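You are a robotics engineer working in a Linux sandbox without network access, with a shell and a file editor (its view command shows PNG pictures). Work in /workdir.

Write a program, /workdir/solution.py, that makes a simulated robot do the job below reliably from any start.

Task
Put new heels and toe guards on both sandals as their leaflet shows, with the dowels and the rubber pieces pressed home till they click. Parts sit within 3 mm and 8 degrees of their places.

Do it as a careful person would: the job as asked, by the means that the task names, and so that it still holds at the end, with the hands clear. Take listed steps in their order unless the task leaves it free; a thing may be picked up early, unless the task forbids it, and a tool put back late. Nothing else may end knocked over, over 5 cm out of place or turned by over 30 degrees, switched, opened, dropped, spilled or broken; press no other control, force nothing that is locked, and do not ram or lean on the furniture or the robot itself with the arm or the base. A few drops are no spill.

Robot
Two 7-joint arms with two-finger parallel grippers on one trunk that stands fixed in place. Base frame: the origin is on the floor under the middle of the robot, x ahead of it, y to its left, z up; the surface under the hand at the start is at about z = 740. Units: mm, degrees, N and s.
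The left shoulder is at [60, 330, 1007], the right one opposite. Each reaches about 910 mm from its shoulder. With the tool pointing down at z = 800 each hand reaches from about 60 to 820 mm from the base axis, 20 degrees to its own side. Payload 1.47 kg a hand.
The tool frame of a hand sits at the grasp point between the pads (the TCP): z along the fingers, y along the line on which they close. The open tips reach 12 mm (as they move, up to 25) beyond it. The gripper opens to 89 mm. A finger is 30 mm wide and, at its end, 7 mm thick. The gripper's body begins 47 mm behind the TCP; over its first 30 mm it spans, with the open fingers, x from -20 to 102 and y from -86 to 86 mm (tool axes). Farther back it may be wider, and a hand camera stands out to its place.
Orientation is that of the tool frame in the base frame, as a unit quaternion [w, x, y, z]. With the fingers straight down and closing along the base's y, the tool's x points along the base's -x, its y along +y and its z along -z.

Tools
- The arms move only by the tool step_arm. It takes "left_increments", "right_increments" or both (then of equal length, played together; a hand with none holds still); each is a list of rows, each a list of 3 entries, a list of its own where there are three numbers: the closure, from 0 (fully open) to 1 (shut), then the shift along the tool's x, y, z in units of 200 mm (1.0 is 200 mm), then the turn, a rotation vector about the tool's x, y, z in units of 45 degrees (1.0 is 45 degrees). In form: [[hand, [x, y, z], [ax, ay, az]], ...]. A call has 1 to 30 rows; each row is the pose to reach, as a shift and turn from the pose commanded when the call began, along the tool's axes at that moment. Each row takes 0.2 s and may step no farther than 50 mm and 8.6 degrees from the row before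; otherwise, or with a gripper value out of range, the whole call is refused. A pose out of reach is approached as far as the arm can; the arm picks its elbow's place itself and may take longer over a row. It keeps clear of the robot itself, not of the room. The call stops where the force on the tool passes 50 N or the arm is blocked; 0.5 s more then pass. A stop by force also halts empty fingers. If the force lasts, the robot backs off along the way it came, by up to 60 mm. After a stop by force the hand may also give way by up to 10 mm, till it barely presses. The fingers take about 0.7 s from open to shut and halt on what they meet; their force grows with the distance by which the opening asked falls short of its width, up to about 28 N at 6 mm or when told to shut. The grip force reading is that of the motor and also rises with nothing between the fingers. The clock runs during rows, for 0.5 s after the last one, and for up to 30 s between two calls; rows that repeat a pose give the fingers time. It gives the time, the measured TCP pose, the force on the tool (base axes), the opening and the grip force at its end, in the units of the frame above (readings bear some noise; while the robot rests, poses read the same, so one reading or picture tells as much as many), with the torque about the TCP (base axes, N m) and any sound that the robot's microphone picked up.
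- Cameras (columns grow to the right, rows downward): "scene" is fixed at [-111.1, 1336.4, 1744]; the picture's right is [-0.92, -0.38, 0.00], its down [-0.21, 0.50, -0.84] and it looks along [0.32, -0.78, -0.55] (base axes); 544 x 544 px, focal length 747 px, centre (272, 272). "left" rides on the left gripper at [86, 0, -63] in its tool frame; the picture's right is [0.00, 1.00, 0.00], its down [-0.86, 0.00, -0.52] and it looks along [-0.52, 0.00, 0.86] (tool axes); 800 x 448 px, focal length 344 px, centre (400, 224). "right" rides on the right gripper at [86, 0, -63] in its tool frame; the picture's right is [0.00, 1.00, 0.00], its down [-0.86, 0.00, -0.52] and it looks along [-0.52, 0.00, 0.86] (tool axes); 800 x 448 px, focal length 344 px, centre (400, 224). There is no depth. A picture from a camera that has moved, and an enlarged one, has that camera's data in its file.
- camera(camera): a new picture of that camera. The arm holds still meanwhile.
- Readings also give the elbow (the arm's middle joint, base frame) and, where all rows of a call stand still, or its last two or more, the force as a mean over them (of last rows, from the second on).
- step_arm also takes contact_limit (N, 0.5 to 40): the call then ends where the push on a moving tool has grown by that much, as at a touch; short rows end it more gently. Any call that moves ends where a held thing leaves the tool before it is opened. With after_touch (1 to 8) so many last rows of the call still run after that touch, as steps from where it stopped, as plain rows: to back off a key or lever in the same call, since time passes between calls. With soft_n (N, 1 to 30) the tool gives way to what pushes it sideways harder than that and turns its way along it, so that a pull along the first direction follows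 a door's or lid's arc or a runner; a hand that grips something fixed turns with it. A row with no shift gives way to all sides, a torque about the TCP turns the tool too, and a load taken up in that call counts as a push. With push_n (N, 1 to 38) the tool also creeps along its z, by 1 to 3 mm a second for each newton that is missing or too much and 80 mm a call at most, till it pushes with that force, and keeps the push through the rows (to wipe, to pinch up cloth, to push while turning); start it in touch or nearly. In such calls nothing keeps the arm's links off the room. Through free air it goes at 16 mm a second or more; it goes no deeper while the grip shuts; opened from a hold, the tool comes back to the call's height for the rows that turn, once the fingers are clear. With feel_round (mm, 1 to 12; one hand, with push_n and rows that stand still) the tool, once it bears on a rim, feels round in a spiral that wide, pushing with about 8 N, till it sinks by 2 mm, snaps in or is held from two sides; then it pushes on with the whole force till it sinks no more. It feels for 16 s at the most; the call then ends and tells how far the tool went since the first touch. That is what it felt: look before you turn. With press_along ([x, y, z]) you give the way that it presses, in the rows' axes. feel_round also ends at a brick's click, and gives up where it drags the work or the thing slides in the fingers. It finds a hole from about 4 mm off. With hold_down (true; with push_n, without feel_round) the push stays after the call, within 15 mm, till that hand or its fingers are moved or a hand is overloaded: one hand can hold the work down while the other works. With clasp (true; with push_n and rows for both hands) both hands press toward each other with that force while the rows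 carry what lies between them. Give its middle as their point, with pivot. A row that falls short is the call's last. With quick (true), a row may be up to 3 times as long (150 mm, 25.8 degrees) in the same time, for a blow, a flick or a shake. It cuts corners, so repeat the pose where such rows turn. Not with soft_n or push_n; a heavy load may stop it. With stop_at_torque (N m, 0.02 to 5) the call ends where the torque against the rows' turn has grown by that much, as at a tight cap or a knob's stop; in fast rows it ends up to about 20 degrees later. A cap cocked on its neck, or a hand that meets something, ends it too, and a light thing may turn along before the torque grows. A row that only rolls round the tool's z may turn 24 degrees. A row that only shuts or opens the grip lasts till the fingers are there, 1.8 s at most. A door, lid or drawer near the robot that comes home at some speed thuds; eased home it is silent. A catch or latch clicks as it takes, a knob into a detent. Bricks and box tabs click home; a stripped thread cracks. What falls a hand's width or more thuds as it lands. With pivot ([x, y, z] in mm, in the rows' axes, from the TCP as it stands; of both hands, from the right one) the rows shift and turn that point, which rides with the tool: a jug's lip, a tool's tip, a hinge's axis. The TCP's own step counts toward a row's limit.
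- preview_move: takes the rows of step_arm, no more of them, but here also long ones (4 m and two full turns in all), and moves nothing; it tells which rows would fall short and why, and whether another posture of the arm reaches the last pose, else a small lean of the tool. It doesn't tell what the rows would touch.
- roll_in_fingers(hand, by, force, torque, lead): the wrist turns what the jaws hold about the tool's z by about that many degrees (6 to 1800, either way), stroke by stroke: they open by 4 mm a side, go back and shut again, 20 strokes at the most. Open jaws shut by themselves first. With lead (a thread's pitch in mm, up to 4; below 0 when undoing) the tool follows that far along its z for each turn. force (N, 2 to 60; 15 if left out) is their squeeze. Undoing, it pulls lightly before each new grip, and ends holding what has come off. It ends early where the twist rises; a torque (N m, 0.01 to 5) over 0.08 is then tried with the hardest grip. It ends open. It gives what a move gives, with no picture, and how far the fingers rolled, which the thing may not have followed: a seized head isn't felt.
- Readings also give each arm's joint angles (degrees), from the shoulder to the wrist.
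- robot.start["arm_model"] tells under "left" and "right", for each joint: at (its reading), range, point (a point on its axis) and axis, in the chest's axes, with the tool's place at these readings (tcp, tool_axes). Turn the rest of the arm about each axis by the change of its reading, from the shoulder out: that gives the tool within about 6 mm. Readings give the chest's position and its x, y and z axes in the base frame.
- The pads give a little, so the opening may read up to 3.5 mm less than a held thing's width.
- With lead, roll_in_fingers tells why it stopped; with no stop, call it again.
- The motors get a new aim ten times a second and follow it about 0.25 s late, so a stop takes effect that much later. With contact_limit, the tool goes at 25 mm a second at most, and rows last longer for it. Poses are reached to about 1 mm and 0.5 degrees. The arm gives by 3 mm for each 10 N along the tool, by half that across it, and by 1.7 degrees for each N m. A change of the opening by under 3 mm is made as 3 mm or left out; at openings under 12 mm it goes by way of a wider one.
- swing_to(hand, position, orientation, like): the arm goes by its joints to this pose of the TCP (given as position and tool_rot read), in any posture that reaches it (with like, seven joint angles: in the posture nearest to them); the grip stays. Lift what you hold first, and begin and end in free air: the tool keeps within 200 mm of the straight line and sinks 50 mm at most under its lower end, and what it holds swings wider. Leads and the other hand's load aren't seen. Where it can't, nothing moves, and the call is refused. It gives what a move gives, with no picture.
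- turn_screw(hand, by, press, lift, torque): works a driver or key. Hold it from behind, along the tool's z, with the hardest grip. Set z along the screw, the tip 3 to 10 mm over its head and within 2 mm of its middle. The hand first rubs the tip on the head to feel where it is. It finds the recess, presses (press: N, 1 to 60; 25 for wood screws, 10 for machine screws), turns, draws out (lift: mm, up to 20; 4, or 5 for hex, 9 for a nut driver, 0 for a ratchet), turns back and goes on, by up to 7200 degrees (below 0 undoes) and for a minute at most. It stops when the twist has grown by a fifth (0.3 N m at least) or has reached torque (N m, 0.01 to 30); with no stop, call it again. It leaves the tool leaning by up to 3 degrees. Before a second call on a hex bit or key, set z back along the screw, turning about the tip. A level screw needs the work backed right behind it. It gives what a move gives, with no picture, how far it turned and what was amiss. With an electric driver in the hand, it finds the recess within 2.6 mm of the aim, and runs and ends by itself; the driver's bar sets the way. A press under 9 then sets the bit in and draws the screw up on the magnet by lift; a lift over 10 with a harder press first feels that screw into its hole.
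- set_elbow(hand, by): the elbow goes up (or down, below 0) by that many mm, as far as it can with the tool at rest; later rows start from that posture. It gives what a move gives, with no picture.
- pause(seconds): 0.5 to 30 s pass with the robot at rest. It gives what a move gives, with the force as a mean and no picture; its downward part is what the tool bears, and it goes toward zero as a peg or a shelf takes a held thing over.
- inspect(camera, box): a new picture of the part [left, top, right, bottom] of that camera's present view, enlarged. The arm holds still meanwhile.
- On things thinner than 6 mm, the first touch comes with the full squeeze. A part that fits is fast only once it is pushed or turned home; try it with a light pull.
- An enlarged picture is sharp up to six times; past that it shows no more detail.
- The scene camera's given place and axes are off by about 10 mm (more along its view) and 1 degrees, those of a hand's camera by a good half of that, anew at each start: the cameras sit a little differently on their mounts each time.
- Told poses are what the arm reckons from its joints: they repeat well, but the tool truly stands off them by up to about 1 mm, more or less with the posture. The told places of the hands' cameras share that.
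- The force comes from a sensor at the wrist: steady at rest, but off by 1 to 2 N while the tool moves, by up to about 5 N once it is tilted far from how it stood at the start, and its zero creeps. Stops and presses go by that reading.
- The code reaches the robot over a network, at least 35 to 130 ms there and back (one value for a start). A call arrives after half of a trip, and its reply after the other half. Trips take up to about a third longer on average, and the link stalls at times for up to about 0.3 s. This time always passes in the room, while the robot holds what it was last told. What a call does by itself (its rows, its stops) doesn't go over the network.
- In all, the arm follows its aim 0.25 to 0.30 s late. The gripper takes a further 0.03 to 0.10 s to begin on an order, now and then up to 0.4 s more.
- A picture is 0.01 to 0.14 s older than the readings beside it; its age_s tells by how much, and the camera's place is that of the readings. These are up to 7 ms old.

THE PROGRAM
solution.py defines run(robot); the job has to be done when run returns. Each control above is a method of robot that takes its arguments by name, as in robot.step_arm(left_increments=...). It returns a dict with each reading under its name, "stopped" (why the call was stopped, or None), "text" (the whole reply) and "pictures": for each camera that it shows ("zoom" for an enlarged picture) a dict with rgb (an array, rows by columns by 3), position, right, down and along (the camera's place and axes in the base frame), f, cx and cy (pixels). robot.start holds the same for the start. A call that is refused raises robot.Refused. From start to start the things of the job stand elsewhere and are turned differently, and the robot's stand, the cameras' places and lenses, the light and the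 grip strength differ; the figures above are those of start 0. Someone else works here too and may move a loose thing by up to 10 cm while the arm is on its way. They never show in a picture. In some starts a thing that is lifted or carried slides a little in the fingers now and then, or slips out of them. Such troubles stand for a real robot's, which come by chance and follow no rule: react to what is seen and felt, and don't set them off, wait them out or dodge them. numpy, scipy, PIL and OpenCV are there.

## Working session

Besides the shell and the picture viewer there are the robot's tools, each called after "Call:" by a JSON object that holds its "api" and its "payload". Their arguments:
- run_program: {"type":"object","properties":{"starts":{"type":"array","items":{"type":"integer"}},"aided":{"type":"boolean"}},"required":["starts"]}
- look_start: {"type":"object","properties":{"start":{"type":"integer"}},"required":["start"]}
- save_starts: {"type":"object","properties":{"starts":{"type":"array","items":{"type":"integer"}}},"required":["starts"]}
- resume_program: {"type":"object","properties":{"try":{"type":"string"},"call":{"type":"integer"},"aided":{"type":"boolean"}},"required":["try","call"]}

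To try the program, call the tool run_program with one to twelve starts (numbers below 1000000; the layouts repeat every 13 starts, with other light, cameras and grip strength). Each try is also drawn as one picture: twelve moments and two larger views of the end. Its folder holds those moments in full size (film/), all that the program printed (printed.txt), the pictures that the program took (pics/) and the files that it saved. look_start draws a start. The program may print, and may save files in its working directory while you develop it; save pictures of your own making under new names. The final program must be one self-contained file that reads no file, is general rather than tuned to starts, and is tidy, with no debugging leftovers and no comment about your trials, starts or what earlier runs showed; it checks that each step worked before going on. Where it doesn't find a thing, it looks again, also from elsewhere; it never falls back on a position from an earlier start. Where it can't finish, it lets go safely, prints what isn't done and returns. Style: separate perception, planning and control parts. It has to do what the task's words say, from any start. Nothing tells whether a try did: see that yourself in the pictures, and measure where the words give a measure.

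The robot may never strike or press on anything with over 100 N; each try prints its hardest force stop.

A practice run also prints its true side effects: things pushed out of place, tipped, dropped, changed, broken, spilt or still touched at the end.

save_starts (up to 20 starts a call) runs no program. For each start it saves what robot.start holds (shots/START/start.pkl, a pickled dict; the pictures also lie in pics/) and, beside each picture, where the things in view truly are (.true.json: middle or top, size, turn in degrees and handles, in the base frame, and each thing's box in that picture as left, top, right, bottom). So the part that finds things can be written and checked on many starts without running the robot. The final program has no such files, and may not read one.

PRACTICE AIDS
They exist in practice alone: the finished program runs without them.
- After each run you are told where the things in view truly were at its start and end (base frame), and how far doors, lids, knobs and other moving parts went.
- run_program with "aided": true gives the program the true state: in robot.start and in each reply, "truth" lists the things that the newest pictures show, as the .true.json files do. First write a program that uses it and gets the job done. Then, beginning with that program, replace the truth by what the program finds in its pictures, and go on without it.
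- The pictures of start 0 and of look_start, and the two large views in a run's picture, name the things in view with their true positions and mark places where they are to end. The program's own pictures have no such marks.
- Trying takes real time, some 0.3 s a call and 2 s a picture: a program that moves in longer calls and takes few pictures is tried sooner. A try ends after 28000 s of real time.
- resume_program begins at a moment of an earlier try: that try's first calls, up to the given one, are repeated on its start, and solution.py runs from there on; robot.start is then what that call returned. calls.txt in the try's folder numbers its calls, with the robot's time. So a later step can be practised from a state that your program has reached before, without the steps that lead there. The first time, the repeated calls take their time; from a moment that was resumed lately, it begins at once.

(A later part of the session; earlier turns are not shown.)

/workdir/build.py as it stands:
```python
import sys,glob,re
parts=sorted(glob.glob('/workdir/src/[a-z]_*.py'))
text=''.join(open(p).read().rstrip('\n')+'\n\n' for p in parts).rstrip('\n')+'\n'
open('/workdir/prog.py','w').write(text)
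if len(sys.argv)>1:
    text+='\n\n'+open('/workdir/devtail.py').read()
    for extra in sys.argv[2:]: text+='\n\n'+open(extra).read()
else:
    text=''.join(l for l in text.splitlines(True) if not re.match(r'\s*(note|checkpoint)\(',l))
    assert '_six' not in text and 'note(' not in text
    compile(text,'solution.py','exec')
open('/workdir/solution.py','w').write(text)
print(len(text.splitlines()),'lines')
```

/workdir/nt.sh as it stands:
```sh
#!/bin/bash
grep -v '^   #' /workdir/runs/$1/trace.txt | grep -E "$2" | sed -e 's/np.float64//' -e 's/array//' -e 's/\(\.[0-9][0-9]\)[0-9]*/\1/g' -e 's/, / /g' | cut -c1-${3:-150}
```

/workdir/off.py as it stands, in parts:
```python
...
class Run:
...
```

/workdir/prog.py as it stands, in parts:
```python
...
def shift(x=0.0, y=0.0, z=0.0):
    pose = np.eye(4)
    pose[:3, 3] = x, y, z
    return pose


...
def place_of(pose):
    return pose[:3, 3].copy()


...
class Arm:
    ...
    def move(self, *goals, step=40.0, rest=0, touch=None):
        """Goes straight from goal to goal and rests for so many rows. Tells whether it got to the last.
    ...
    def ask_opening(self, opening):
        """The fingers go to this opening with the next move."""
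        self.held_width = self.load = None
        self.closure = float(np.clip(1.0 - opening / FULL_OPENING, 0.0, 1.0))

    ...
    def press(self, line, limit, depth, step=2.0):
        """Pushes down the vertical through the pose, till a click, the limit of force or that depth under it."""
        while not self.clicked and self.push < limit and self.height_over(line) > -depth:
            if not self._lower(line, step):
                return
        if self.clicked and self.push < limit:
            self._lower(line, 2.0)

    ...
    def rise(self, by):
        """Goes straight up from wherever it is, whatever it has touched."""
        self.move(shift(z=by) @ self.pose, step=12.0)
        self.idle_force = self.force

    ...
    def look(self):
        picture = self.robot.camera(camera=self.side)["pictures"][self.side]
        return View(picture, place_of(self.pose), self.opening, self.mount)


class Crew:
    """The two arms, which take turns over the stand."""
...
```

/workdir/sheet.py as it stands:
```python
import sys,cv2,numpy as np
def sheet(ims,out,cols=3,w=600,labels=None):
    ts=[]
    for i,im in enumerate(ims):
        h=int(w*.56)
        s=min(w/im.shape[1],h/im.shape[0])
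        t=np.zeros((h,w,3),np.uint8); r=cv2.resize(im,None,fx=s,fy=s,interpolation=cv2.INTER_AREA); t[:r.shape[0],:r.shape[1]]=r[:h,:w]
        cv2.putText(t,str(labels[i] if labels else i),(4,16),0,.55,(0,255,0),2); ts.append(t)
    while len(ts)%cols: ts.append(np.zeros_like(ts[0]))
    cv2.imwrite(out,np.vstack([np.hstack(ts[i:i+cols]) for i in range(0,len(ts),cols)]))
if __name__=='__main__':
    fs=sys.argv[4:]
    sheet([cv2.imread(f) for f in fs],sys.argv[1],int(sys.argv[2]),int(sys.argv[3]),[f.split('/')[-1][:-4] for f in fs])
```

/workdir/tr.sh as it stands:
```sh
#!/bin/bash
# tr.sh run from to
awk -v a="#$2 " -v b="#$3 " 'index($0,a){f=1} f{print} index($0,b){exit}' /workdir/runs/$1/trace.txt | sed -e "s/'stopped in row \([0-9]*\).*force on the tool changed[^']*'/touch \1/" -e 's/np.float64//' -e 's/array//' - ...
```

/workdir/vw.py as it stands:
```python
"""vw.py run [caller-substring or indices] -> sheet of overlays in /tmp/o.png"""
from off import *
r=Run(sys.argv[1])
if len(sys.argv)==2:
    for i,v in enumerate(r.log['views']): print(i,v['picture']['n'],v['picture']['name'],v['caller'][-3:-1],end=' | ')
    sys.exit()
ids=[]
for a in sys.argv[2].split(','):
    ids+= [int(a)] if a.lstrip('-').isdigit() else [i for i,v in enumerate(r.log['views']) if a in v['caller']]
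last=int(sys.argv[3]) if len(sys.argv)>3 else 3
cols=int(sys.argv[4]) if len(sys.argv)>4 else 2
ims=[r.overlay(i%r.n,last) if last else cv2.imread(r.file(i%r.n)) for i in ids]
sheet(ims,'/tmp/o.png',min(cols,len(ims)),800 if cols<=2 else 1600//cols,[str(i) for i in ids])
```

```bash
cd /workdir && ./tr.sh 032_start6 96 112 200; echo; ./tr.sh 032_start9 120 138 200; echo;  ./tr.sh 032_start6 200 240 170; python3 vw.py 032_start6 | tr '|' '\n' | grep -E 'hold_of|line_up|take' | head -40 | tr '\n' '|'
```

```text
#96 l 16 185.8 [420.0, -50.3, 942.0] F [-0.6, 0.0, 0.7] w 88.4 j7 -143.9 
#97 camera
STOCK heel lift [([308.7, 53.8, 161.5], 0.87), ([425.3, 56.4, -30.3], 0.7)] 3
STOCK heel block [] 2
STOCK heel tip [] 2
STOCK toe guard [] 2
STOCK dowel block [([295.4, -87.3, 102.3], 0.93)] 1
LEAD 0 0.47 [377.86, -111.2, 751.98]
LEAD 0 0.47 [377.86, -111.2, 751.98]
#98 l 21 197.3 [409.3, -69.0, 941.9] F [-1.4, 0.2, 0.2] w 88.4 j7 -77.3 
#99 camera
LEAD 1 0.82 [378.12, -96.02, 759.07]
#100 l 13 203.8 [378.0, -96.0, 905.6] F [0.2, 0.0, -0.2] w 88.4 j7 -15.6 
#101 camera
#102 l 26 209.7 [377.9, -96.5, 905.5] F [-0.3, -0.3, 0.5] w 88.4 j7 -135.1 
#103 camera
EXAMINE dowel [378.12, -96.02, 759.07] [377.93, -94.15, 755.05] tilt 89.99 0.76 False False
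TRUE [([-2.0, 14.0, 15.0], [378.0, -96.0, 755.0], 90)]
PLAN dowel left [377.93, -94.15, 755.05] ((89.88829403434491), ([-4.22818982e-32, -1.06798772e-29,  0.00000000e+00])) 10.0 5.4 True
#104 l 23 218.0 [377.8, -109.7, 940.2] F [-0.1, -0.7, -0.2] w 26.0 j7 -35.9 
#105 camera
SIGHT dowel [377.48, -66.34, 755.05, 68.93, 69.49, -68.94] 0.61
#106 l 1 218.9 [377.8, -109.7, 940.2] F [0.2, -0.7, 0.0] w 26.0 j7 -35.4 
#107 l 22 223.9 [377.4, -110.0, 830.6] F [0.3, -0.2, 0.5] w 26.0 j7 -35.0 
#108 l 12 226.9 [376.9, -109.6, 776.2] F [0.1, -0.4, -0.3] w 26.0 j7 -34.7 
#109 l 1 228.1 [376.8, -109.6, 776.3] F [0.1, -0.5, -0.3] w 9.6 j7 -34.7 
#110 l 3 229.3 [377.7, -109.0, 796.2] F [2.2, -3.2, -9.4] w 9.6 j7 -35.2 
TROUBLE Trouble('the left hand met something on its way')
CHECKPOINT 110
#111 r 3 230.5 [450.2, -499.9, 1020.1] F [0.5, 0.0, 0.8] w 88.8 j7 74.4 
#112 l 5 232.1 [376.7, -109.3, 856.8] F [-0.1, -0.2, -0.4] w 9.6 j7 -35.0 

#120 camera
LEAD 1 0.83 [379.01, -28.34, 752.75]
#121 l 12 230.6 [378.8, -28.0, 904.8] F [0.2, -0.4, 0.2] w 88.6 j7 -159.6 
#122 set_elbow {'hand': 'left', 'by': 300}
ELBOW [82.6, 10.7, -37.4, 116.2, 11.1, 59.8, -148.6] [0.12, 0.42, 0.53, 0.02, 0.17, -0.08]
#123 camera
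#124 l 22 237.1 [379.0, -28.1, 940.0] F [0.8, -0.5, 0.4] w 88.6 j7 -3.1 
#125 l 21 241.9 [378.8, -27.8, 905.2] F [0.7, -0.7, 0.5] w 88.6 j7 101.0 
#126 camera
EXAMINE dowel [379.01, -28.34, 752.75] [379.31, -28.28, 755.42] tilt 90.0 0.93 False False
TRUE [([-1.0, -18.0, 15.0], [379.0, -28.0, 755.0], 90)]
PLAN dowel left [379.31, -28.28, 755.42] ((91.48853839005223), ([-5.50445304e-36, -2.16738627e-33,  0.00000000e+00])) 10.0 5.17 True
#127 l 22 249.9 [379.0, -13.7, 940.0] F [0.1, -1.0, 0.1] w 26.3 j7 -35.9 
#128 l 7 251.9 [378.8, -13.1, 939.8] F [0.4, -0.8, 0.4] w 26.3 j7 -42.3 
#129 camera
SIGHT dowel [378.29, -0.48, 755.42, 68.17, 69.99, -68.17] 0.56
#130 l 1 252.8 [378.8, -13.1, 939.8] F [0.2, -0.8, 0.3] w 26.3 j7 -42.3 
#131 l 22 257.8 [378.7, -13.4, 830.4] F [0.5, -0.6, 0.5] w 26.3 j7 -48.1 
#132 l 12 261.1 [378.8, -13.8, 776.9] F [0.6, -0.7, 1.1] w 26.3 j7 -52.9 [touch 12]
#133 l 1 262.3 [378.8, -13.8, 776.9] F [0.5, -0.5, 0.6] w 10.1 j7 -52.9 
#134 l 3 263.5 [378.4, -12.2, 799.9] F [0.8, 1.5, -4.0] w 10.1 j7 -50.3 
#135 l 3 264.7 [378.5, -12.2, 800.0] F [1.1, 2.0, -4.4] w 9.7 j7 -50.3 
SHORT [-1.28, 0.1, 1.9, 0.0, -0.32, -0.11] [74.9, 17.1, -27.8, 128.2, 12.5, 37.6, -50.3]
#136 l 1 265.5 [378.7, -12.4, 800.9] F [1.4, 3.4, -5.7] w 9.7 j7 -49.9 
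TROUBLE Trouble('the left hand met something on its way')
CHECKPOINT 136
#137 r 3 266.7 [450.2, -499.8, 1020.4] F [0.0, -0.2, 0.1] w 88.9 j7 77.2 
#138 l 5 268.3 [379.2, -13.6, 863.4] F [0.7, -0.4, 0.7] w 9.7 j7 -45.5 

#200 camera
DOWELS [0.36, 0.4, 0.23, 0.85]
#201 l 22 407.7 [379.7, -107.1, 941.0] F [-1.7, 0.3, -0.2] w 88.8 j7 -71.2 
#202 camera
STOCK heel lift [] 2
STOCK heel block [] 2
STOCK heel tip [] 2
STOCK toe guard [([352.6, -264.5, -1.3], 0.94)] 2
STOCK dowel block [([294.8, -88.2, 102.5], 0.93)] 1
LEAD 0 0.5 [395.5, -181.5, 828.29]
LEAD 0 0.5 [395.5, -181.5, 828.29]
#203 l 10 415.8 [409.9, -69.5, 941.3] F [-1.5, 0.2, -0.1] w 88.8 j7 -76.9 
#204 camera
LEAD 1 0.85 [378.69, -126.9, 757.68]
#205 l 20 424.0 [450.0, 499.4, 1020.4] F [0.0, 0.1, 0.0] w 88.8 j7 -107.6 
#206 r 18 428.2 [377.6, -127.0, 905.6] F [0.6, 0.1, 0.8] w 88.4 j7 -18.1 
#207 camera
#208 r 26 434.1 [377.7, -126.9, 906.1] F [0.7, 0.6, 0.6] w 88.4 j7 -136.5 
#209 camera
EXAMINE dowel [378.69, -126.9, 757.68] [378.88, -126.76, 754.85] tilt 89.94 0.71 False False
TRUE [([-1.0, -17.0, 15.0], [379.0, -127.0, 755.0], 90)]
PLAN dowel right [378.88, -126.76, 754.85] ((-90.44032476822359), ([ 6.62361599e-19, -7.00000000e+00,  0.00000000e+00])) 10.0 6.72 True
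#210 r 21 442.2 [378.0, -108.8, 940.5] F [0.5, 0.3, 0.5] w 26.4 j7 -45.0 
#211 camera
SIGHT dowel [378.9, -98.76, 754.8, 69.31, 69.19, -69.39] 0.62
#212 r 1 443.1 [378.0, -108.8, 940.5] F [0.6, 0.3, 0.5] w 26.4 j7 -45.0 
#213 r 22 448.1 [377.8, -108.3, 832.8] F [0.3, 0.2, 0.5] w 26.4 j7 -46.6 
#214 r 12 451.1 [378.5, -108.9, 777.8] F [0.4, 0.0, 0.4] w 26.4 j7 -50.2 
#215 r 1 452.3 [378.4, -108.8, 777.9] F [0.6, 0.0, 0.4] w 10.0 j7 -50.1 
#216 r 3 453.5 [378.4, -108.9, 802.6] F [1.2, 0.3, -0.3] w 10.0 j7 -48.3 
#217 r 7 455.5 [378.1, -109.1, 910.2] F [0.7, 0.3, 0.4] w 9.6 j7 -44.8 
#218 camera
INHAND [0.23, 0.28, 0.3, 0.32, 0.38, 0.29, 0.32, 0.3, 0.29, 0.28, 0.3, 0.32, 0.42, 0.44, 0.48, 0.39]
HOLD [-5.3, 0.73, -4.51, 2.46, 25.02, -0.51] 0.48
HANDOVER right ((108.6930109279852), ([-34.63015342, -54.06579372,   0.        ])) (np.float64(-77.37956115047334), array([  1.48675952, -64.18837217,   0.        ])) 10.
#219 r 22 461.8 [391.5, -199.2, 1018.3] F [0.7, -0.1, 0.7] w 9.6 j7 57.7 
#220 r 8 464.0 [396.1, -229.9, 1023.2] F [0.4, 0.5, 0.5] w 9.6 j7 93.3 
#221 l 22 469.6 [409.5, 306.5, 1023.9] F [0.4, 0.0, -0.4] w 28.3 j7 50.9 
#222 l 10 472.2 [392.8, 228.9, 1026.2] F [0.0, -0.3, 0.0] w 28.3 j7 111.3 
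#223 l 10 474.9 [379.8, 82.5, 1032.3] F [-2.6, 1.1, 0.0] w 28.3 j7 68.0 
#224 r 17 478.9 [395.5, -29.8, 1003.3] F [0.5, -0.1, 0.5] w 9.6 j7 42.4 
#225 l 12 481.9 [392.7, 30.2, 1006.3] F [-2.5, 1.0, 0.2] w 28.3 j7 60.3 
#226 r 1 482.7 [395.5, -29.9, 1003.3] F [0.5, -0.1, 0.6] w 9.6 j7 42.4 
#227 l 1 483.9 [391.8, 30.4, 1006.1] F [-5.7, 1.5, 1.9] w 10.0 j7 60.4 
#228 r 1 484.9 [395.2, -30.2, 1003.7] F [0.4, -0.2, 0.7] w 24.4 j7 42.3 
#229 r 4 486.3 [381.8, -82.6, 1029.1] F [0.3, 0.0, 0.9] w 24.4 j7 53.2 
#230 r 10 488.9 [399.5, -230.0, 1015.2] F [0.1, -0.3, 1.2] w 24.4 j7 92.5 
#231 l 4 490.3 [379.5, 83.1, 1032.0] F [-2.7, 1.2, 0.1] w 9.6 j7 68.1 
#232 l 10 493.1 [400.6, 229.5, 1015.6] F [-0.2, -0.4, 0.1] w 9.6 j7 112.2 
#233 l 5 494.6 [400.5, 229.3, 1015.5] F [0.0, -0.3, 0.2] w 9.6 j7 112.1 
#234 camera
INHAND [0.47, 0.39, 0.43, 0.51, 0.53, 0.62, 0.5, 0.46, 0.35, 0.33, 0.31, 0.34, 0.44, 0.44, 0.41, 0.41]
HOLD [-0.25, 0.13, -0.12, 1.38, 0.72, -0.0] 0.47
#235 r 11 498.3 [449.3, -499.3, 1020.5] F [0.3, -0.1, 0.5] w 24.4 j7 55.8 
#236 l 22 503.4 [387.2, -41.5, 965.1] F [0.0, 0.1, 0.3] w 9.6 j7 15.1 
#237 l 14 506.8 [381.7, -149.2, 940.3] F [0.2, -0.3, 0.2] w 9.6 j7 -24.5 
#238 camera
INHAND [0.53, 0.42, 0.54, 0.45, 0.52, 0.53, 0.63, 0.49, 0.47, 0.54, 0.46, 0.42, 0.41, 0.51, 0.49, 0.4]
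HELD [0.2, -0.33, 0.02, -0.6, 0.12, -0.0] 0.53 TARGET [-0.16, 0.11, 0.0, 0.0, 0.0, -0.0] 0.85
#239 l 7 509.7 [381.5, -163.4, 888.3] F [0.0, -0.4, -0.2] w 9.6 j7 -22.2 
GOAL [381.01, -162.8, 865.03, 126.68, -126.44, -0.83] entry z 877.03
#240 l 7 511.7 [381.4, -163.5, 870.0] F [0.5, -1.4, 2.0] w 9.6 j7 -21.7 
 17 53 left ['fetch', 'take'] | 18 59 left ['_dropping', 'line_up'] | 20 77 left ['fetch', 'take'] | 21 83 left ['_dropping', 'line_up'] | 30 105 left ['fetch', 'take'] | 31 114 left ['clear_hands', 'hold_of'] | 37 134 left ['fetch', 'take'] | 38 140 left ['set_right', 'hold_of'] | 39 156 right ['set_right', 'hold_of'] | 40 159 right ['_dropping', 'line_up'] | 42 179 right ['fetch', 'take'] | 43 187 right ['_dropping', 'line_up'] | 52 211 right ['fetch', 'take'] | 53 218 right ['set_right', 'hold_of'] | 54 234 left ['set_right', 'hold_of'] | 55 238 left ['_dropping', 'line_up'] | 63 280 right ['fetch', 'take'] | 64 286 right ['set_right', 'hold_of'] | 65 300 left ['set_right', 'hold_of'] | 66 303 left ['_dropping', 'line_up'] | 68 323 left ['fetch', 'take'] | 69 329 left ['_dropping', 'line_up'] | 77 355 right ['fetch', 'take'] | 78 362 right ['set_right', 'hold_of'] | 79 379 left ['set_right', 'hold_of'] | 80 382 left ['_dropping', 'line_up'] |
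```

```bash
cd /workdir && python3 vw.py 032_start6 30,31,53,54,55,64 0 3
```

```text
(no output)
```

View /tmp/o.png

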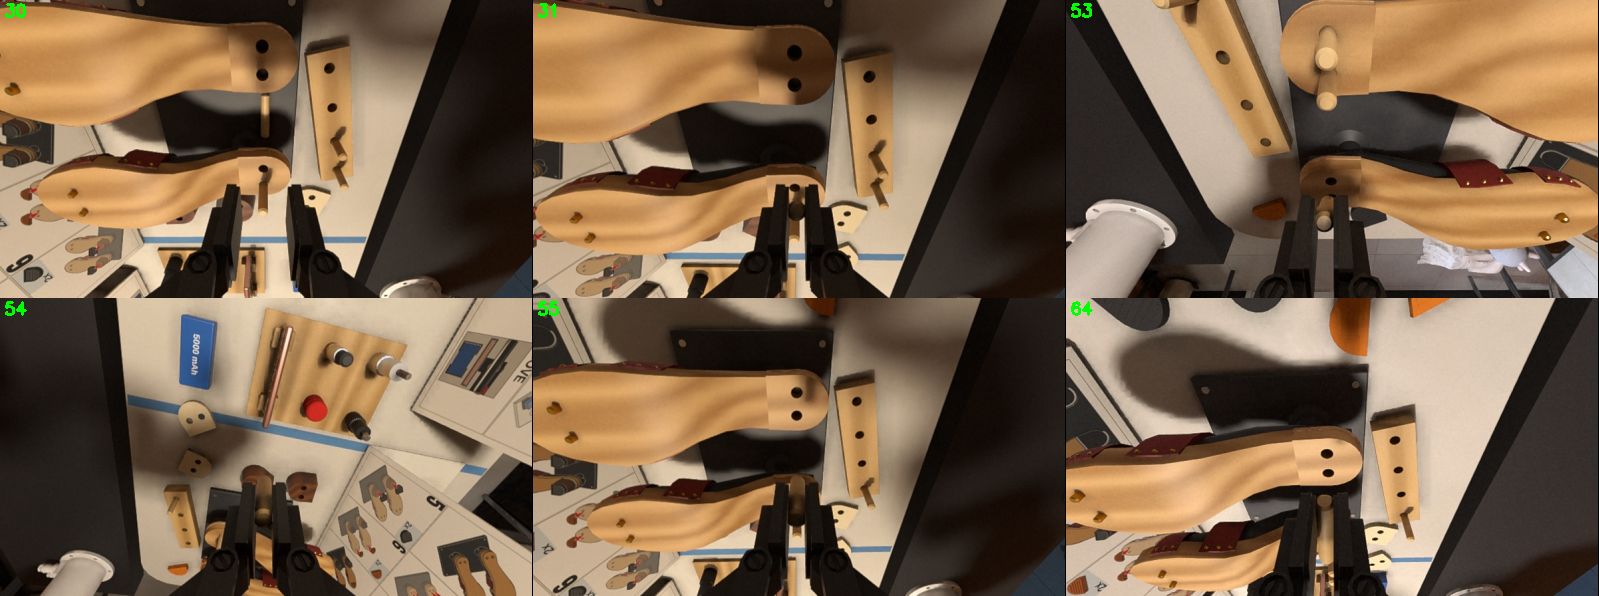

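```bash
cd /workdir && ./nt.sh 032_start4 'DROP|TROUBLE|PLAN|DRAG|CHECKPOINT|HANDOVER|LAY|UNSURE|HOLD|SIGHT|TRUE \[\(' 170 | head -34;  echo; ./nt.sh 032_start10 'DROP|TROUBLE|PLAN|DRAG|EXAMINE|CHECKPOINT|LAY|UNSURE' 130
```

```text
CHECKPOINT 40
PLAN dowel left [304.93 -37.98 773.48] ((94.41) ([0. 0. 0.])) 10.0 0.0 False
SIGHT dowel [304.38 -38.14 745.48 0.0 0.0 94.42] 0.77
DROP dowel [380.2 122.0 941.1]
TROUBLE Slipped('it left the fingers')
CHECKPOINT 51
  TRUE [([-10.0 121.0 13.0] [370.0 161.0 753.0] 109)]
PLAN dowel left [370.08 161.82 755.65] ((-90.29) ([ 2.39e-25 -4.63e-23  0.00e+00])) 10.0 3.94 True
SIGHT dowel [369.08 187.14 744.38 50.81 52.17 -77.55] 0.79
HOLD [-1.69 -0.82 -0.01 -0.44 6.74 0.02] 0.83
HANDOVER left ((92.98) ([ 7.61 53.20  0.        ])) (np.float64(176.70) array([-53.16  -7.90   0.        ])) 10.0 1.82
HOLD [0.14 -0.78 0.28 0.92 0.09 0.0] 0.8
CHECKPOINT 128
PLAN dowel right [301.31 6.78 773.48] ((94.40) ([0. 0. 0.])) 10.0 0.0 False
SIGHT dowel [301.27 7.22 745.48 0.0 0.0 94.4] 0.74
DROP dowel [380.2 101.1 940.0]
TROUBLE Slipped('it left the fingers')
CHECKPOINT 137
  TRUE [([5.0 8.0 15.0] [385.0 48.0 755.0] 90)]
PLAN dowel left [384.62 49.04 755.48] ((100.95) ([1.82e-32 7.09e-32 0.00e+00])) 10.0 5.17 True
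SIGHT dowel [390.43 21.5 755.48 -77.58 63.52 77.58] 0.79
HOLD [2.62 -0.43 2.2 0.43 -8.21 0.06] 0.38
HANDOVER left ((-96.07) ([ 16.59 -43.95   0.        ])) (np.float64(-173.61) array([-43.86  16.83   0.        ])) 10.0 1.73
TROUBLE Trouble("the hands are in each other's way")
CHECKPOINT 180
HOLD [-5.39 0.33 -5.05 2.61 16.74 -0.43] 0.47
LAY [399.95 204.94 760.73 -142.79 2.61 106.01]
  TRUE [([-6.0 166.0 5.0] [374.0 206.0 745.0] 90)]
PLAN dowel left [373.87 205.12 744.71] ((-178.76) ([5.56e-30 2.03e-28 0.00e+00])) 10.0 4.81 True
SIGHT dowel [346.2 205.27 744.74 -0.47 89.97 0.47] 0.57
HOLD [-0.99 0.51 0.49 0.09 0.11 -0.0] 0.91
HANDOVER left ((96.25) ([16.82 43.67  0.        ])) (np.float64(-51.53) array([18.77 42.86   0.        ])) 10.0 1.17
HOLD [-0.51 0.06 -0.22 0.19 -0.16 -0.0] 0.85
TROUBLE Slipped('it left the fingers')

CHECKPOINT 38
PLAN dowel left [424.63 -127.36 773.24] ((89.89) ([0. 0. 0.])) 10.0 0.0 False
DROP dowel [529.4 21.7 940.8]
TROUBLE Slipped('it left the fingers')
CHECKPOINT 47
EXAMINE dowel [461.1 0.59 748.85] [460.03 1.61 745.24] tilt 90.0 0.8 False False
PLAN dowel left [460.03 1.61 745.24] ((6.13) ([ 2.33e-04 -1.83e-21  0.00e+00])) 56.0 12.24 True
LAY [475.06 104.89 745.28 -69.05 69.39 68.72]
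EXAMINE dowel [470.26 132.79 748.59] [470.39 133.16 745.24] tilt 90.0 0.7 False False
PLAN dowel left [470.39 133.16 745.24] ((89.10) ([-3.77e-35  2.52e-33  0.00e+00])) 10.0 3.86 True
CHECKPOINT 137
PLAN dowel right [424.72 -82.2 773.24] ((89.93) ([0. 0. 0.])) 10.0 0.0 False
CHECKPOINT 168
PLAN dowel right [424.77 -37.2 773.24] ((89.93) ([0. 0. 0.])) 10.0 0.0 False
DROP dowel [527.6 -97.6 939.0]
TROUBLE Slipped('it left the fingers')
CHECKPOINT 178
EXAMINE dowel [501.89 -14.94 753.74] [502.24 -15.7 755.24] tilt 90.0 0.88 False False
PLAN dowel left [502.24 -15.7 755.24] ((-157.17) ([3.32e-04 7.00e+00 0.00e+00])) 56.0 14.17 True
TROUBLE Slipped('it left the fingers')
CHECKPOINT 206
EXAMINE dowel [508.43 -26.62 756.05] [509.07 -26.76 755.24] tilt 89.99 0.89 False False
DRAG dowel left [509.07 -26.76 755.24] ((75.0) ([0. 0. 0.])) [10.76 -21.45 -0.0] 6.0 7.41
EXAMINE dowel [509.49 -27.24 753.6] [509.76 -27.56 755.29] tilt 89.88 0.88 False False
DRAG dowel left [509.76 -27.56 755.29] ((105.00) ([0. 0. 0.])) [10.66 -21.5 -0.0] 6.0 6.61
EXAMINE dowel [518.62 -39.29 756.85] [512.48 -26.59 755.25] tilt 89.98 0.83 False False
DRAG dowel left [512.48 -26.59 755.25] ((-120.00) ([0. 0. 0.])) [10.66 -21.5 0.0] 6.0 7.43
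EXAMINE dowel [512.06 -26.46 753.92] [512.39 -26.88 755.24] tilt 90.0 0.82 False False
DRAG dowel left [512.39 -26.88 755.24] ((75.0) ([-23.18   6.21   0.        ])) [10.58 -21.54 0.0] 6.0 8.2
EXAMINE dowel [517.01 -35.03 755.39] [513.25 -26.83 755.24] tilt 89.99 0.83 False False
DRAG dowel left [513.25 -26.83 755.24] ((89.99) ([-2.40e+01 -9.20e-16  0.00e+00])) [10.6 -21.53 0.0] 6.0 8.38
EXAMINE dowel [520.25 -38.14 756.21] [515.23 -26.43 755.24] tilt 90.0 0.8 False False
DRAG dowel left [515.23 -26.43 755.24] ((59.99) ([ 6.         10.39  0.        ])) [4.91 -10.95 0.0] 6.0 9.13
EXAMINE dowel [520.57 -38.07 754.92] [515.77 -27.13 755.24] tilt 90.0 0.81 False False
DRAG dowel left [515.77 -27.13 755.24] ((89.99) ([10.39  6.          0.        ])) [4.82 -10.99 0.0] 6.0 8.69
EXAMINE dowel [444.69 -5.54 758.32] [440.37 -25.13 770.79] tilt 8.07 0.37 False False
EXAMINE dowel [520.92 -39.94 757.56] [515.82 -27.67 755.24] tilt 90.0 0.77 False False
DRAG dowel left [515.82 -27.67 755.24] ((45.0) ([-11.59   3.10   0.        ])) [4.88 -10.96 -0.0] 6.0 8.73
EXAMINE dowel [520.16 -37.8 756.37] [516.04 -27.97 755.24] tilt 90.0 0.82 False False
DRAG dowel left [516.04 -27.97 755.24] ((75.0) ([-11.59   3.10   0.        ])) [4.91 -10.95 0.0] 6.0 8.58
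EXAMINE dowel [452.82 -46.49 746.73] [452.09 -46.89 745.24] tilt 90.0 0.88 False False
PLAN dowel left [452.09 -46.89 745.24] ((2.09) ([ 1.02e-04 -4.24e-22  0.00e+00])) 56.0 14.16 True
LAY [475.06 104.89 745.23 -68.96 69.09 69.36]
TROUBLE Slipped('it left the fingers')
CHECKPOINT 425
CHECKPOINT 428
PLAN dowel left [424.59 7.71 773.24] ((89.99) ([0. 0. 0.])) 10.0 0.0 False
DROP dowel [530.6 -120.2 942.1]
TROUBLE Slipped('it left the fingers')
CHECKPOINT 437
EXAMINE dowel [546.34 -98.26 827.4] [530.63 -100.81 825.62] tilt 15.11 0.51 False False
EXAMINE dowel [530.45 -111.54 838.99] [531.54 -117.13 842.65] tilt 0.0 0.8 False False
PLAN dowel left [531.54 -117.13 842.65] ((5.73) ([2.53e-27 9.44e-27 0.00e+00])) 10.0 0.0 False
CHECKPOINT 494
EXAMINE dowel [538.54 -116.25 837.72] [550.93 -117.92 837.63] tilt 0.0 0.39 False False
EXAMINE dowel [541.02 -23.59 839.06] [542.28 -35.51 868.14] tilt 33.3 0.46 False False
EXAMINE dowel [410.19 -122.47 762.36] [423.04 -142.48 750.91] tilt 53.79 0.46 True False
EXAMINE dowel [443.91 -123.81 765.3] [442.27 -117.54 765.54] tilt 90.0 0.49 False False
EXAMINE dowel [573.56 -113.17 831.34] [564.71 -122.24 835.6] tilt 28.78 0.44 False False
EXAMINE dowel [469.31 116.02 759.8] [468.21 141.68 733.61] tilt 56.6 0.5 True False
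EXAMINE dowel [449.9 -86.03 760.04] [431.23 -75.12 789.4] tilt 22.25 0.38 False False
EXAMINE dowel [581.16 -125.47 833.01] [582.78 -127.2 825.72] tilt 61.4 0.43 False False
EXAMINE dowel [512.57 -152.47 830.04] [529.36 -129.42 839.51] tilt 0.0 0.47 True True
EXAMINE dowel [445.28 -40.61 759.19] [441.63 -63.59 768.43] tilt 31.04 0.43 False False
EXAMINE dowel [477.66 147.34 756.4] [472.23 147.52 745.31] tilt 89.83 0.81 False False
PLAN dowel left [472.23 147.52 745.31] ((89.73) ([-4.25e-30 -2.32e-27  0.00e+00])) 10.0 4.53 True
```

```bash
cd /workdir && ./tr.sh 032_start10 196 207 150; ./tr.sh 032_start10 218 262 150 | grep -vE 'STOCK|LEAD'
```

```text
#196 camera
#197 l 26 401.0 [501.4, -14.6, 905.4] F [0.2, 0.0, 0.0] w 88.4 j7 -151.4 
#198 camera
EXAMINE dowel [501.89, -14.94, 753.74] [502.24, -15.7, 755.24] tilt 90.0 0.88 False False
TRUE [([-27.0, 45.0, 15.0], [503.0, -15.0, 755.0], 90)]
PLAN dowel left [502.24, -15.7, 755.24] ((-157.17007828886722), ([3.32184767e-04, 7.00000000e+00, 0.00000000e+00])) 56.0 14.17 True
#199 l 22 410.5 [447.6, -38.0, 940.4] F [0.2, -0.1, -0.2] w 72.4 j7 -6.0 
#200 l 18 414.7 [420.7, -50.4, 849.7] F [0.1, -0.2, -0.3] w 72.4 j7 70.4 
#201 camera
SIGHT dowel [491.43, 9.85, 755.32, 52.33, 78.53, -52.33] 0.89
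#202 l 2 415.8 [493.1, -20.5, 850.2] F [0.1, -0.7, -0.3] w 72.4 j7 59.2 
#203 l 17 419.8 [493.4, -19.3, 774.1] F [0.2, -0.5, -0.4] w 72.4 j7 57.7 
#204 l 1 420.9 [493.4, -19.3, 774.1] F [0.3, -0.3, 0.1] w 56.0 j7 57.6 
#205 l 3 422.1 [493.0, -20.2, 800.0] F [-0.5, -0.8, -0.7] w 56.0 j7 58.3 
#206 l 7 423.4 [493.6, -19.4, 901.2] F [0.4, -0.4, 0.0] w 0.0 j7 60.9 ['stopped in row 3 (left hand): the held thing left the tool; the commanded pose
TROUBLE Slipped('it left the fingers')
CHECKPOINT 206
#207 l 3 425.2 [493.6, -19.1, 900.7] F [0.3, -0.4, -0.2] w 64.0 j7 60.9 
#218 camera
#219 l 26 462.6 [507.9, -26.5, 905.3] F [-0.1, 0.3, -0.3] w 88.8 j7 -138.7 
#220 camera
EXAMINE dowel [508.43, -26.62, 756.05] [509.07, -26.76, 755.24] tilt 89.99 0.89 False False
TRUE [([-21.0, 33.0, 15.0], [509.0, -27.0, 755.0], 90)]
DRAG dowel left [509.07, -26.76, 755.24] ((75.0), ([0., 0., 0.])) [10.76, -21.45, -0.0] 6.0 7.41
#221 l 19 488.7 [518.7, -47.8, 900.3] F [-0.1, 0.0, -0.1] w 0.0 j7 -69.1 
#222 l 22 493.7 [518.9, -47.5, 793.9] F [0.0, 0.2, -0.1] w 0.0 j7 -70.0 
#223 l 2 494.8 [519.0, -47.6, 784.7] F [-0.2, -0.1, 0.6] w 0.0 j7 -70.0 
#224 l 1 495.6 [519.0, -47.8, 784.6] F [-0.8, 0.4, 2.3] w 0.0 j7 -69.7 
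#225 l 1 496.4 [518.8, -47.7, 784.6] F [-0.9, 0.8, 3.6] w 0.0 j7 -69.6 
#226 l 1 497.2 [519.2, -47.8, 784.6] F [-1.8, 1.6, 6.1] w 0.0 j7 -69.7 
#227 l 3 498.4 [520.7, -49.5, 784.6] F [0.1, -0.1, 1.2] w 0.0 j7 -69.3 [touch 3]
#228 l 10 501.0 [520.9, -49.9, 900.4] F [0.3, 0.2, -0.2] w 0.0 j7 -67.8 
#229 l 21 505.8 [461.6, -60.3, 921.5] F [-0.7, 1.0, 0.9] w 88.8 j7 -142.4 
#230 camera
#231 l 15 510.4 [424.9, -59.9, 880.9] F [0.5, -0.3, -0.3] w 88.8 j7 -121.4 
#232 camera
DOWELS [0.16, 0.29, 0.24, 0.84]
#233 l 24 516.0 [520.3, -7.4, 941.5] F [-0.4, 0.4, 0.9] w 88.8 j7 -87.4 
#234 camera
#235 l 16 525.3 [510.1, -27.8, 905.0] F [0.6, -0.2, -0.1] w 88.8 j7 -8.4 
#236 camera
#237 l 26 531.2 [510.1, -27.4, 904.9] F [-0.1, 0.3, 0.3] w 88.8 j7 -126.7 
#238 camera
EXAMINE dowel [509.49, -27.24, 753.6] [509.76, -27.56, 755.29] tilt 89.88 0.88 False False
TRUE [([-20.0, 33.0, 15.0], [510.0, -27.0, 755.0], 90)]
DRAG dowel left [509.76, -27.56, 755.29] ((105.00000000000001), ([0., 0., 0.])) [10.66, -21.5, -0.0] 6.0 6.61
#239 l 22 558.1 [520.2, -48.3, 900.0] F [0.1, 0.0, 0.2] w 0.0 j7 -37.5 
#240 l 22 563.1 [520.5, -48.9, 793.4] F [0.3, 0.2, -0.1] w 0.0 j7 -39.0 
#241 l 2 564.2 [520.2, -48.9, 784.6] F [0.3, 0.0, -0.4] w 0.0 j7 -39.1 
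#242 l 1 565.0 [520.2, -49.0, 784.4] F [-0.2, 0.4, 1.6] w 0.0 j7 -39.0 
#243 l 1 565.8 [520.2, -49.0, 784.4] F [0.2, -0.7, 3.1] w 0.0 j7 -39.1 
#244 l 1 566.6 [520.1, -49.1, 784.3] F [1.0, -1.3, 3.7] w 0.0 j7 -38.8 
#245 l 1 567.4 [520.0, -49.1, 784.4] F [1.5, -1.1, 5.2] w 0.0 j7 -38.8 
#246 l 1 568.2 [520.1, -49.0, 784.3] F [-0.3, -0.4, 7.1] w 0.0 j7 -38.9 
#247 l 3 569.5 [522.9, -52.2, 784.6] F [0.3, -0.6, 1.6] w 0.0 j7 -38.6 [touch 3]
#248 l 10 572.1 [523.2, -51.6, 900.4] F [0.2, 0.1, -0.1] w 0.0 j7 -37.4 
#249 l 25 577.8 [461.0, -59.8, 921.9] F [-0.8, 1.4, 0.4] w 88.8 j7 -140.9 
#250 camera
#251 l 15 582.2 [424.9, -60.0, 881.3] F [0.4, -0.4, -0.4] w 88.8 j7 -120.5 
#252 camera
DOWELS [0.26, 0.26, 0.25, 0.82]
#253 l 24 587.8 [520.9, -7.8, 941.7] F [-0.4, -0.2, 0.8] w 88.8 j7 -86.2 
#254 camera
#255 l 10 595.1 [559.6, -18.9, 941.8] F [-0.4, 0.3, 0.6] w 88.8 j7 -84.9 
#256 camera
#257 l 14 602.0 [518.8, -38.8, 905.4] F [0.4, 0.3, -0.1] w 88.8 j7 -26.5 
#258 camera
#259 l 26 607.9 [518.9, -38.7, 905.4] F [0.3, 0.3, -0.2] w 88.8 j7 -142.0 
#260 camera
EXAMINE dowel [518.62, -39.29, 756.85] [512.48, -26.59, 755.25] tilt 89.98 0.83 False False
TRUE [([-17.0, 34.0, 15.0], [513.0, -26.0, 755.0], 90)]
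DRAG dowel left [512.48, -26.59, 755.25] ((-120.00000000000001), ([0., 0., 0.])) [10.66, -21.5, 0.0] 6.0 7.43
#261 l 22 636.8 [520.3, -43.1, 939.9] F [0.4, -0.2, 0.0] w 0.0 j7 -7.6 
#262 l 22 641.8 [521.9, -46.8, 900.4] F [0.1, 0.0, 0.1] w 0.0 j7 90.8 
```

```bash
cd /workdir && python3 - <<'E'
from off import *
r=Run('032_start10')
for n,name,a,rep in r.log['calls']:
    if n in (227,247): print(a, rep['text'][:700],'\n')
E
grep -A22 '^DRAG' runs/032_start3/trace.txt | cut -c1-150 | head -30; cat ex/drag.py; grep -v camera runs/030_start3/trace.txt | tail -60 | cut -c1-160
```

```text
{'left_increments': [[1.0, [0.014913896492834837, -0.013325653309691462, -5.152932109751873e-05], [-4.418324143222942e-19, -3.1759411136689123e-19, 6.630283469588708e-17]], [1.0, [0.029827792985669604, -0.026651306619382354, -0.00010305864219446903], [-4.418324143222942e-19, -3.1759411136689123e-19, 6.630283469588708e-17]], [1.0, [0.04474168947850437, -0.03997695992907325, -0.00015458796329141932], [-4.418324143222942e-19, -3.1759411136689123e-19, 6.630283469588708e-17]]], 'contact_limit': 9.0} clock: 498.4
left_position: [520.7, -49.5, 784.6]
left_tool_rot: [-0.001, -0.61, 0.792, 0.005]
left_wrist_force: [0.1, -0.1, 1.2]
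left_wrist_torque: [0.01, 0.08, -0.01]
left_grip_width: 0.0
left_gripper_force: 21.7
left_joint angles: [46.2, 37.7, -8.0, 95.3, 6.5, 48.1, -69.3]
left_elbow: [218.0, 176.1, 1207.2]
right_position: [448.9, -499.6, 1020.7]
right_tool_rot: [0.001, 0.992, 0.123, 0.002]
right_wrist_force: [-0.4, 0.2, 0.0]
right_wrist_torque: [-0.01, -0.04, -0.01]
right_grip_width: 88.4
right_gripper_force: 0.0
right_joint angles: [13.0, -12.7, -33.4, 119.3, -7.3, 71.3, -31.5]
right_elbow: [45.0, -363.0, 1302.1]
left joints allow a turn about the tool's z of: [140.0, -270.0]
chest posi 

{'left_increments': [[1.0, [0.01961010606134181, -0.003929319860193345, -6.469697995896695e-05], [3.6311579338309467e-19, -6.063391392565843e-19, -1.9555358107337233e-17]], [1.0, [0.03922021212268348, -0.007858639720386407, -0.00012939395991736546], [3.6311579338309467e-19, -6.063391392565843e-19, -1.9555358107337233e-17]], [1.0, [0.05883031818402529, -0.011787959580579752, -0.00019409093987633242], [3.6311579338309467e-19, -6.063391392565843e-19, -1.9555358107337233e-17]]], 'contact_limit': 9.0} clock: 569.5
left_position: [522.9, -52.2, 784.6]
left_tool_rot: [-0.002, 0.793, -0.609, -0.002]
left_wrist_force: [0.3, -0.6, 1.6]
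left_wrist_torque: [-0.04, 0.04, 0.0]
left_grip_width: 0.0
left_gripper_force: 21.8
left_joint angles: [45.1, 37.9, -6.6, 94.9, 5.2, 47.7, -38.6]
left_elbow: [219.9, 177.9, 1206.1]
right_position: [448.9, -499.7, 1020.7]
right_tool_rot: [0.001, 0.992, 0.123, 0.002]
right_wrist_force: [-0.8, -0.2, 0.1]
right_wrist_torque: [0.05, -0.1, -0.01]
right_grip_width: 88.4
right_gripper_force: 0.1
right_joint angles: [13.0, -12.7, -33.4, 119.3, -7.3, 71.3, -31.5]
right_elbow: [45.0, -363.0, 1302.1]
left joints allow a turn about the tool's z of: [170.0, -240.0]
chest posi 

DRAG dowel block left [344.98, 32.43, 754.78] (np.float64(0.0), array([0., 0., 0.])) [-23.99, 0.49, 0.0] 6.0 8.99
   #203 l 22 442.2 [326.3, 2.6, 939.7] F [0.0, -0.1, -0.1] w 0.0 j7 -138.6 
   #204 l 8 444.4 [324.7, 1.4, 899.8] F [0.0, 0.1, 0.2] w 0.0 j7 -142.1 
   #205 l 22 449.4 [324.8, 1.4, 790.8] F [0.2, 0.1, 0.2] w 0.0 j7 -150.1 
   #206 l 1 450.7 [325.2, 1.5, 786.2] F [-0.1, 0.0, 0.4] w 0.0 j7 -150.9 ['stopped in row 1 (left hand): the force on the tool changed by as much as w
   #207 l 1 451.5 [324.7, 0.8, 786.2] F [0.5, 0.2, 2.5] w 0.0 j7 -150.6 
   #208 l 1 452.3 [324.7, 0.8, 786.1] F [-1.3, 1.9, 6.6] w 0.0 j7 -150.7 
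   #209 l 3 453.5 [314.2, 0.3, 786.2] F [2.3, 0.4, 4.4] w 0.0 j7 -148.4 
   #210 l 1 454.2 [314.2, 0.4, 786.2] F [2.2, -0.1, 6.5] w 0.0 j7 -148.5 
   #211 l 3 455.4 [301.7, 0.8, 786.5] F [1.4, 0.7, 7.9] w 0.0 j7 -146.1 
   #212 l 10 458.0 [301.7, 0.8, 900.5] F [0.4, -0.2, 0.1] w 0.0 j7 -110.3 
   #213 l 14 461.4 [311.4, -9.7, 921.4] F [0.4, -0.5, 0.4] w 88.3 j7 -123.9 
   #214 set_elbow {'hand': 'left', 'by': 300}
ELBOW [166.7, -21.8, -117.9, 111.8, 4.5, 78.5, -131.2] [-0.29, 0.52, -0.27, 0.03, 0.11, -0.11]
   #215 set_elbow {'hand': 'left', 'by': 300}
ELBOW [174.6, -17.6, -127.6, 111.7, 9.0, 79.0, -135.1] [-0.29, 0.52, -0.27, 0.0, 0.0, 0.0]
   #216 set_elbow {'hand': 'left', 'by': 300}
ELBOW [174.6, -17.6, -127.6, 111.7, 9.0, 79.0, -135.1] [-0.2, 0.62, -0.22, 0.0, 0.0, 0.0]
   #217 camera {'camera': 'left'}
STOCK dowel block [([294.1, 9.6, 87.7], 0.9)] 1
   #218 l 15 468.7 [294.1, 10.2, 881.2] F [-0.1, 0.2, 0.1] w 88.3 j7 -148.9 
   #219 set_elbow {'hand': 'left', 'by': 300}
ELBOW [170.6, 25.5, -113.4, 144.6, 22.8, 42.3, -142.5] [0.12, 0.56, -0.34, -0.09, 0.02, -0.02]
def experiment(robot):
    crew = Crew(robot)
    T = list(robot.start["truth"])
    tips = np.array([(x, y, finger_reach(0)) for x in (-15, 15) for y in (-7, 7)], float)
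    def where(arm, name, near):
        arm.look()
        c = [t for t in robot.truth if t["name"] == name]
        return min((np.array(t["centre"], float) for t in c), key=lambda p: np.linalg.norm(p - near))
    k = 0
    for name, h in (("heel lift", 4), ("heel block", 15), ("heel tip", 5), ("toe guard", 5)):
        for t in [t for t in T if t["name"] == name]:
            p = np.array(t["centre"], float); k += 1
            arm = crew.left if p[1] > 0 else crew.right
            crew.use(arm); arm.ask_opening(0)
            R = turn(0, -30 if p[0] > 450 else 0, 0) @ turn(z=90 if p[1] < 0 else 270) @ DOWN
            c = carry(R, tips); low = c[c[:, 2] < c[:, 2].min() + .5].mean(0)
            tool = shift(*(p + (-12, 0, h) - low)) @ R
            arm.travel(shift(z=60) @ tool, 950)
            p0 = where(arm, name, p)
            arm.go(shift(z=15) @ tool)
            arm.move(shift(z=-3) @ tool, step=3.0, touch=2.0)
            down = (inverse(arm.aim)[:3, :3] @ (0, 0, -1.0)).tolist()
            way = np.array([-25.0, 0, 0])
            try:
                arm._play([shift(*way * s) @ arm.aim for s in np.linspace(0, 1, 9)], push_n=4.0, press_along=down)
            except OutOfReach as e:
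                print(e); arm._play([shift(*way * s) @ arm.aim for s in np.linspace(0, 1, 9)], push_n=4.0)
            f = arm.force - arm.idle_force; end = place_of(arm.pose) - place_of(tool)
            arm.rise(60)
            print(name, p[0] > 450, "moved", (where(arm, name, p) - p0).round(1), "tool", end.round(1), "F", f.round(1))
   #10 l 9 24.5 [219.4, 197.5, 772.4] F [1.5, -0.4, 3.9] w 0.0 j7 118.5 
   #11 l 6 26.3 [219.1, 197.4, 830.9] F [-0.1, 0.1, 0.0] w 0.0 j7 115.6 
   #13 l 16 30.2 [366.9, 177.2, 830.0] F [0.1, 0.2, -0.1] w 0.0 j7 112.3 
   #14 l 3 31.3 [366.9, 177.2, 830.1] F [0.1, 0.1, 0.0] w 0.0 j7 112.3 
SHORT [0.2, -0.1, 2.18, -0.16, 0.0, -0.0] [8.6, -10.8, 18.5, 153.5, 5.6, 36.8, 112.3]
   #15 l 5 32.9 [367.1, 177.1, 832.2] F [-0.1, 0.1, -0.2] w 0.0 j7 112.3 
   #17 l 6 34.8 [366.3, 176.5, 787.2] F [0.0, 0.2, -0.2] w 0.0 j7 115.3 
   #18 l 7 37.0 [367.1, 176.9, 772.2] F [0.1, -0.1, 0.3] w 0.0 j7 117.0 ['stopped in row 7 (left hand): the force on the tool changed by as much as was asked; t
   #19 l 9 39.4 [343.5, 176.7, 772.3] F [0.9, 0.1, 3.0] w 0.0 j7 116.8 
   #20 l 6 41.2 [343.2, 176.5, 830.2] F [0.1, -0.1, -0.1] w 0.0 j7 112.5 
   #22 l 17 45.2 [463.8, 148.5, 852.3] F [0.1, 0.4, -0.1] w 0.0 j7 160.2 
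   #23 l 3 46.4 [463.8, 148.6, 852.4] F [0.0, 0.3, -0.1] w 0.0 j7 160.2 
SHORT [0.6, -1.17, 1.78, 0.26, 0.14, -0.21] [-37.1, -7.3, 59.4, 151.5, -47.9, 7.1, 160.2]
   #24 l 5 48.0 [464.3, 147.7, 854.5] F [-0.1, 0.5, -0.2] w 0.0 j7 159.9 
   #26 l 6 50.0 [463.9, 147.5, 809.5] F [-0.1, 0.4, -0.3] w 0.0 j7 171.6 
   #27 l 7 52.3 [464.2, 146.8, 793.4] F [-0.4, 0.6, 0.7] w 0.0 j7 172.1 ['stopped in row 7 (left hand): the force on the tool changed by as much as was asked; t
   #28 l 9 54.9 [440.1, 147.1, 793.5] F [1.2, 0.0, 2.8] w 0.0 j7 172.9 
   #29 l 6 56.7 [439.9, 146.7, 851.7] F [0.1, 0.6, -0.5] w 0.0 j7 156.5 
   #31 l 15 60.4 [545.1, 200.7, 852.8] F [0.1, 0.4, -0.3] w 0.0 j7 157.6 
   #32 l 3 61.5 [545.1, 200.8, 852.8] F [0.2, 0.3, -0.3] w 0.0 j7 157.6 
SHORT [-1.2, -0.71, 1.58, -0.33, 0.14, 0.12] [-6.7, 6.8, 17.1, 139.5, -60.1, 8.1, 157.6]
   #33 l 5 63.1 [545.8, 202.0, 855.0] F [0.0, 0.5, -0.3] w 0.0 j7 154.0 
   #35 l 6 65.0 [545.2, 202.2, 809.9] F [0.0, 0.6, -0.3] w 0.0 j7 175.8 
   #36 l 7 67.4 [544.8, 201.8, 793.2] F [-0.2, 0.6, 0.2] w 0.0 j7 175.3 ['stopped in row 7 (left hand): the force on the tool changed by as much as was asked; t
   #37 l 9 69.8 [521.4, 202.0, 793.2] F [2.1, 0.2, 4.2] w 0.0 j7 176.0 
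   #38 l 6 71.6 [521.1, 202.6, 850.3] F [0.0, 0.2, -0.6] w 0.0 j7 152.0 
   #40 l 16 75.4 [451.7, 501.5, 1017.0] F [0.0, -0.1, 0.0] w 0.0 j7 86.6 
   #41 l 3 76.6 [451.8, 501.3, 1016.9] F [0.2, 0.0, -0.2] w 0.0 j7 86.6 
SHORT [1.3, 1.8, 3.1, 0.24, -0.08, 0.4] [52.6, -26.8, -64.5, 117.6, -24.7, 76.2, 86.6]
   #42 l 1 77.4 [450.1, 500.4, 1020.1] F [0.1, 0.2, -0.2] w 0.0 j7 87.3 
   #43 set_elbow {'hand': 'left', 'by': 300}
ELBOW [10.5, -11.8, -31.1, 118.8, -6.3, 71.7, 71.9] [-0.7, -0.3, 0.3, 0.24, -0.08, -0.08]
   #44 r 22 84.5 [410.3, -319.9, 972.7] F [-0.4, 0.2, 0.6] w 0.0 j7 32.1 
   #45 r 17 88.5 [392.0, -238.7, 835.1] F [-0.2, -0.1, 0.6] w 0.0 j7 102.9 
   #47 r 6 90.3 [392.3, -238.6, 790.1] F [0.0, -0.4, 0.4] w 0.0 j7 104.7 
   #48 r 7 92.4 [392.5, -238.7, 774.9] F [-0.1, -0.2, 1.2] w 0.0 j7 105.7 ['stopped in row 7 (right hand): the force on the tool changed by as much as was asked
   #49 r 9 94.8 [367.0, -238.3, 773.6] F [0.1, -0.3, 0.5] w 0.0 j7 105.5 
   #50 r 5 96.4 [366.3, -237.9, 833.2] F [-0.1, 0.0, 0.3] w 0.0 j7 103.0 
   #52 r 18 100.7 [568.0, -196.9, 833.2] F [-0.4, -0.5, -0.3] w 0.0 j7 160.7 
   #53 r 3 101.8 [568.1, -196.9, 833.3] F [-0.5, -0.6, -0.4] w 0.0 j7 160.7 
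   #55 r 6 103.8 [567.8, -196.5, 788.7] F [-0.1, -0.9, -0.7] w 0.0 j7 173.5 
   #56 r 7 105.8 [567.8, -197.2, 774.0] F [-0.6, -0.8, 0.0] w 0.0 j7 176.3 ['stopped in row 7 (right hand): the force on the tool changed by as much as was aske
   #57 r 9 108.2 [546.0, -196.0, 773.5] F [2.5, -0.8, 4.1] w 0.0 j7 175.3 
   #58 r 5 109.8 [544.3, -195.4, 830.1] F [-0.2, -0.7, -0.3] w 0.0 j7 155.8 
   #60 r 21 114.6 [223.1, -127.8, 831.3] F [0.1, 0.0, 0.5] w 0.0 j7 142.5 
   #61 r 3 115.8 [223.1, -127.7, 831.3] F [0.1, 0.0, 0.5] w 0.0 j7 142.5 
SHORT [-0.3, 0.9, 2.98, -0.08, -0.08, 0.16] [53.3, -29.3, -2.6, 168.8, -1.8, 40.5, 142.5]
   #62 r 5 117.4 [224.2, -128.1, 834.2] F [-0.2, 0.0, 0.6] w 0.0 j7 141.8 
   #64 r 6 119.2 [223.8, -128.8, 789.6] F [0.4, -0.1, 0.4] w 0.0 j7 141.4 
   #65 r 7 121.3 [224.4, -128.3, 774.9] F [-0.4, -0.3, 1.3] w 0.0 j7 141.2 ['stopped in row 7 (right hand): the force on the tool changed by as much as was aske
   #66 r 9 123.7 [199.5, -128.0, 772.0] F [0.3, -0.1, 0.1] w 0.0 j7 144.5 
   #67 r 5 125.2 [199.5, -128.5, 829.0] F [0.3, 0.0, 0.0] w 0.0 j7 144.1 
   #69 r 20 130.9 [479.7, -187.2, 832.0] F [-0.2, -1.0, 0.1] w 0.0 j7 123.1 
   #70 r 3 132.1 [479.7, -187.2, 832.0] F [-0.2, -1.0, 0.1] w 0.0 j7 123.1 
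SHORT [-0.8, 0.59, 2.57, -0.0, 0.11, -0.2] [-71.1, -13.1, 93.4, 156.2, -7.7, -4.6, 123.1]
   #71 r 5 133.7 [478.7, -187.8, 833.7] F [-0.5, -0.6, -0.3] w 0.0 j7 122.7 
   #73 r 6 135.5 [478.6, -187.9, 789.2] F [-0.5, -0.4, -0.1] w 0.0 j7 127.0 
   #74 r 7 137.6 [478.7, -186.7, 773.6] F [-0.3, -0.5, 0.5] w 0.0 j7 129.3 ['stopped in row 7 (right hand): the force on the tool changed by as much as was aske
   #75 r 9 140.0 [453.5, -188.4, 767.6] F [0.0, -0.4, 0.2] w 0.0 j7 129.0 
   #76 r 5 141.6 [452.7, -188.7, 821.5] F [-0.1, -0.7, -0.6] w 0.0 j7 117.5 
```

```bash
cd /workdir && cat > ex/pin.py <<'E'
def experiment(robot):
    crew = Crew(robot); arm = crew.left; arm.ask_opening(0); arm.idle_force = np.zeros(3)
    line = arm.pose; way = np.array([10.76, -21.45, 0]) / 24
    arm.press(line, 3.0, 5.0, step=1.0)
    for k in range(12):
        arm.move(shift(*2 * way) @ arm.aim, step=4.0, rest=1)
        f = arm.force
        print(k, (place_of(arm.pose) - place_of(line)).round(1), "along %.1f" % np.dot(f, way), "up %.1f" % f[2])
        if np.linalg.norm(f) > 25: break
    arm.rise(100); arm.look()
    print([t["centre"] for t in robot.truth if t["name"] == "dowel"])
E
python3 build.py dev ex/pin.py
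```

```text
2548 lines
```

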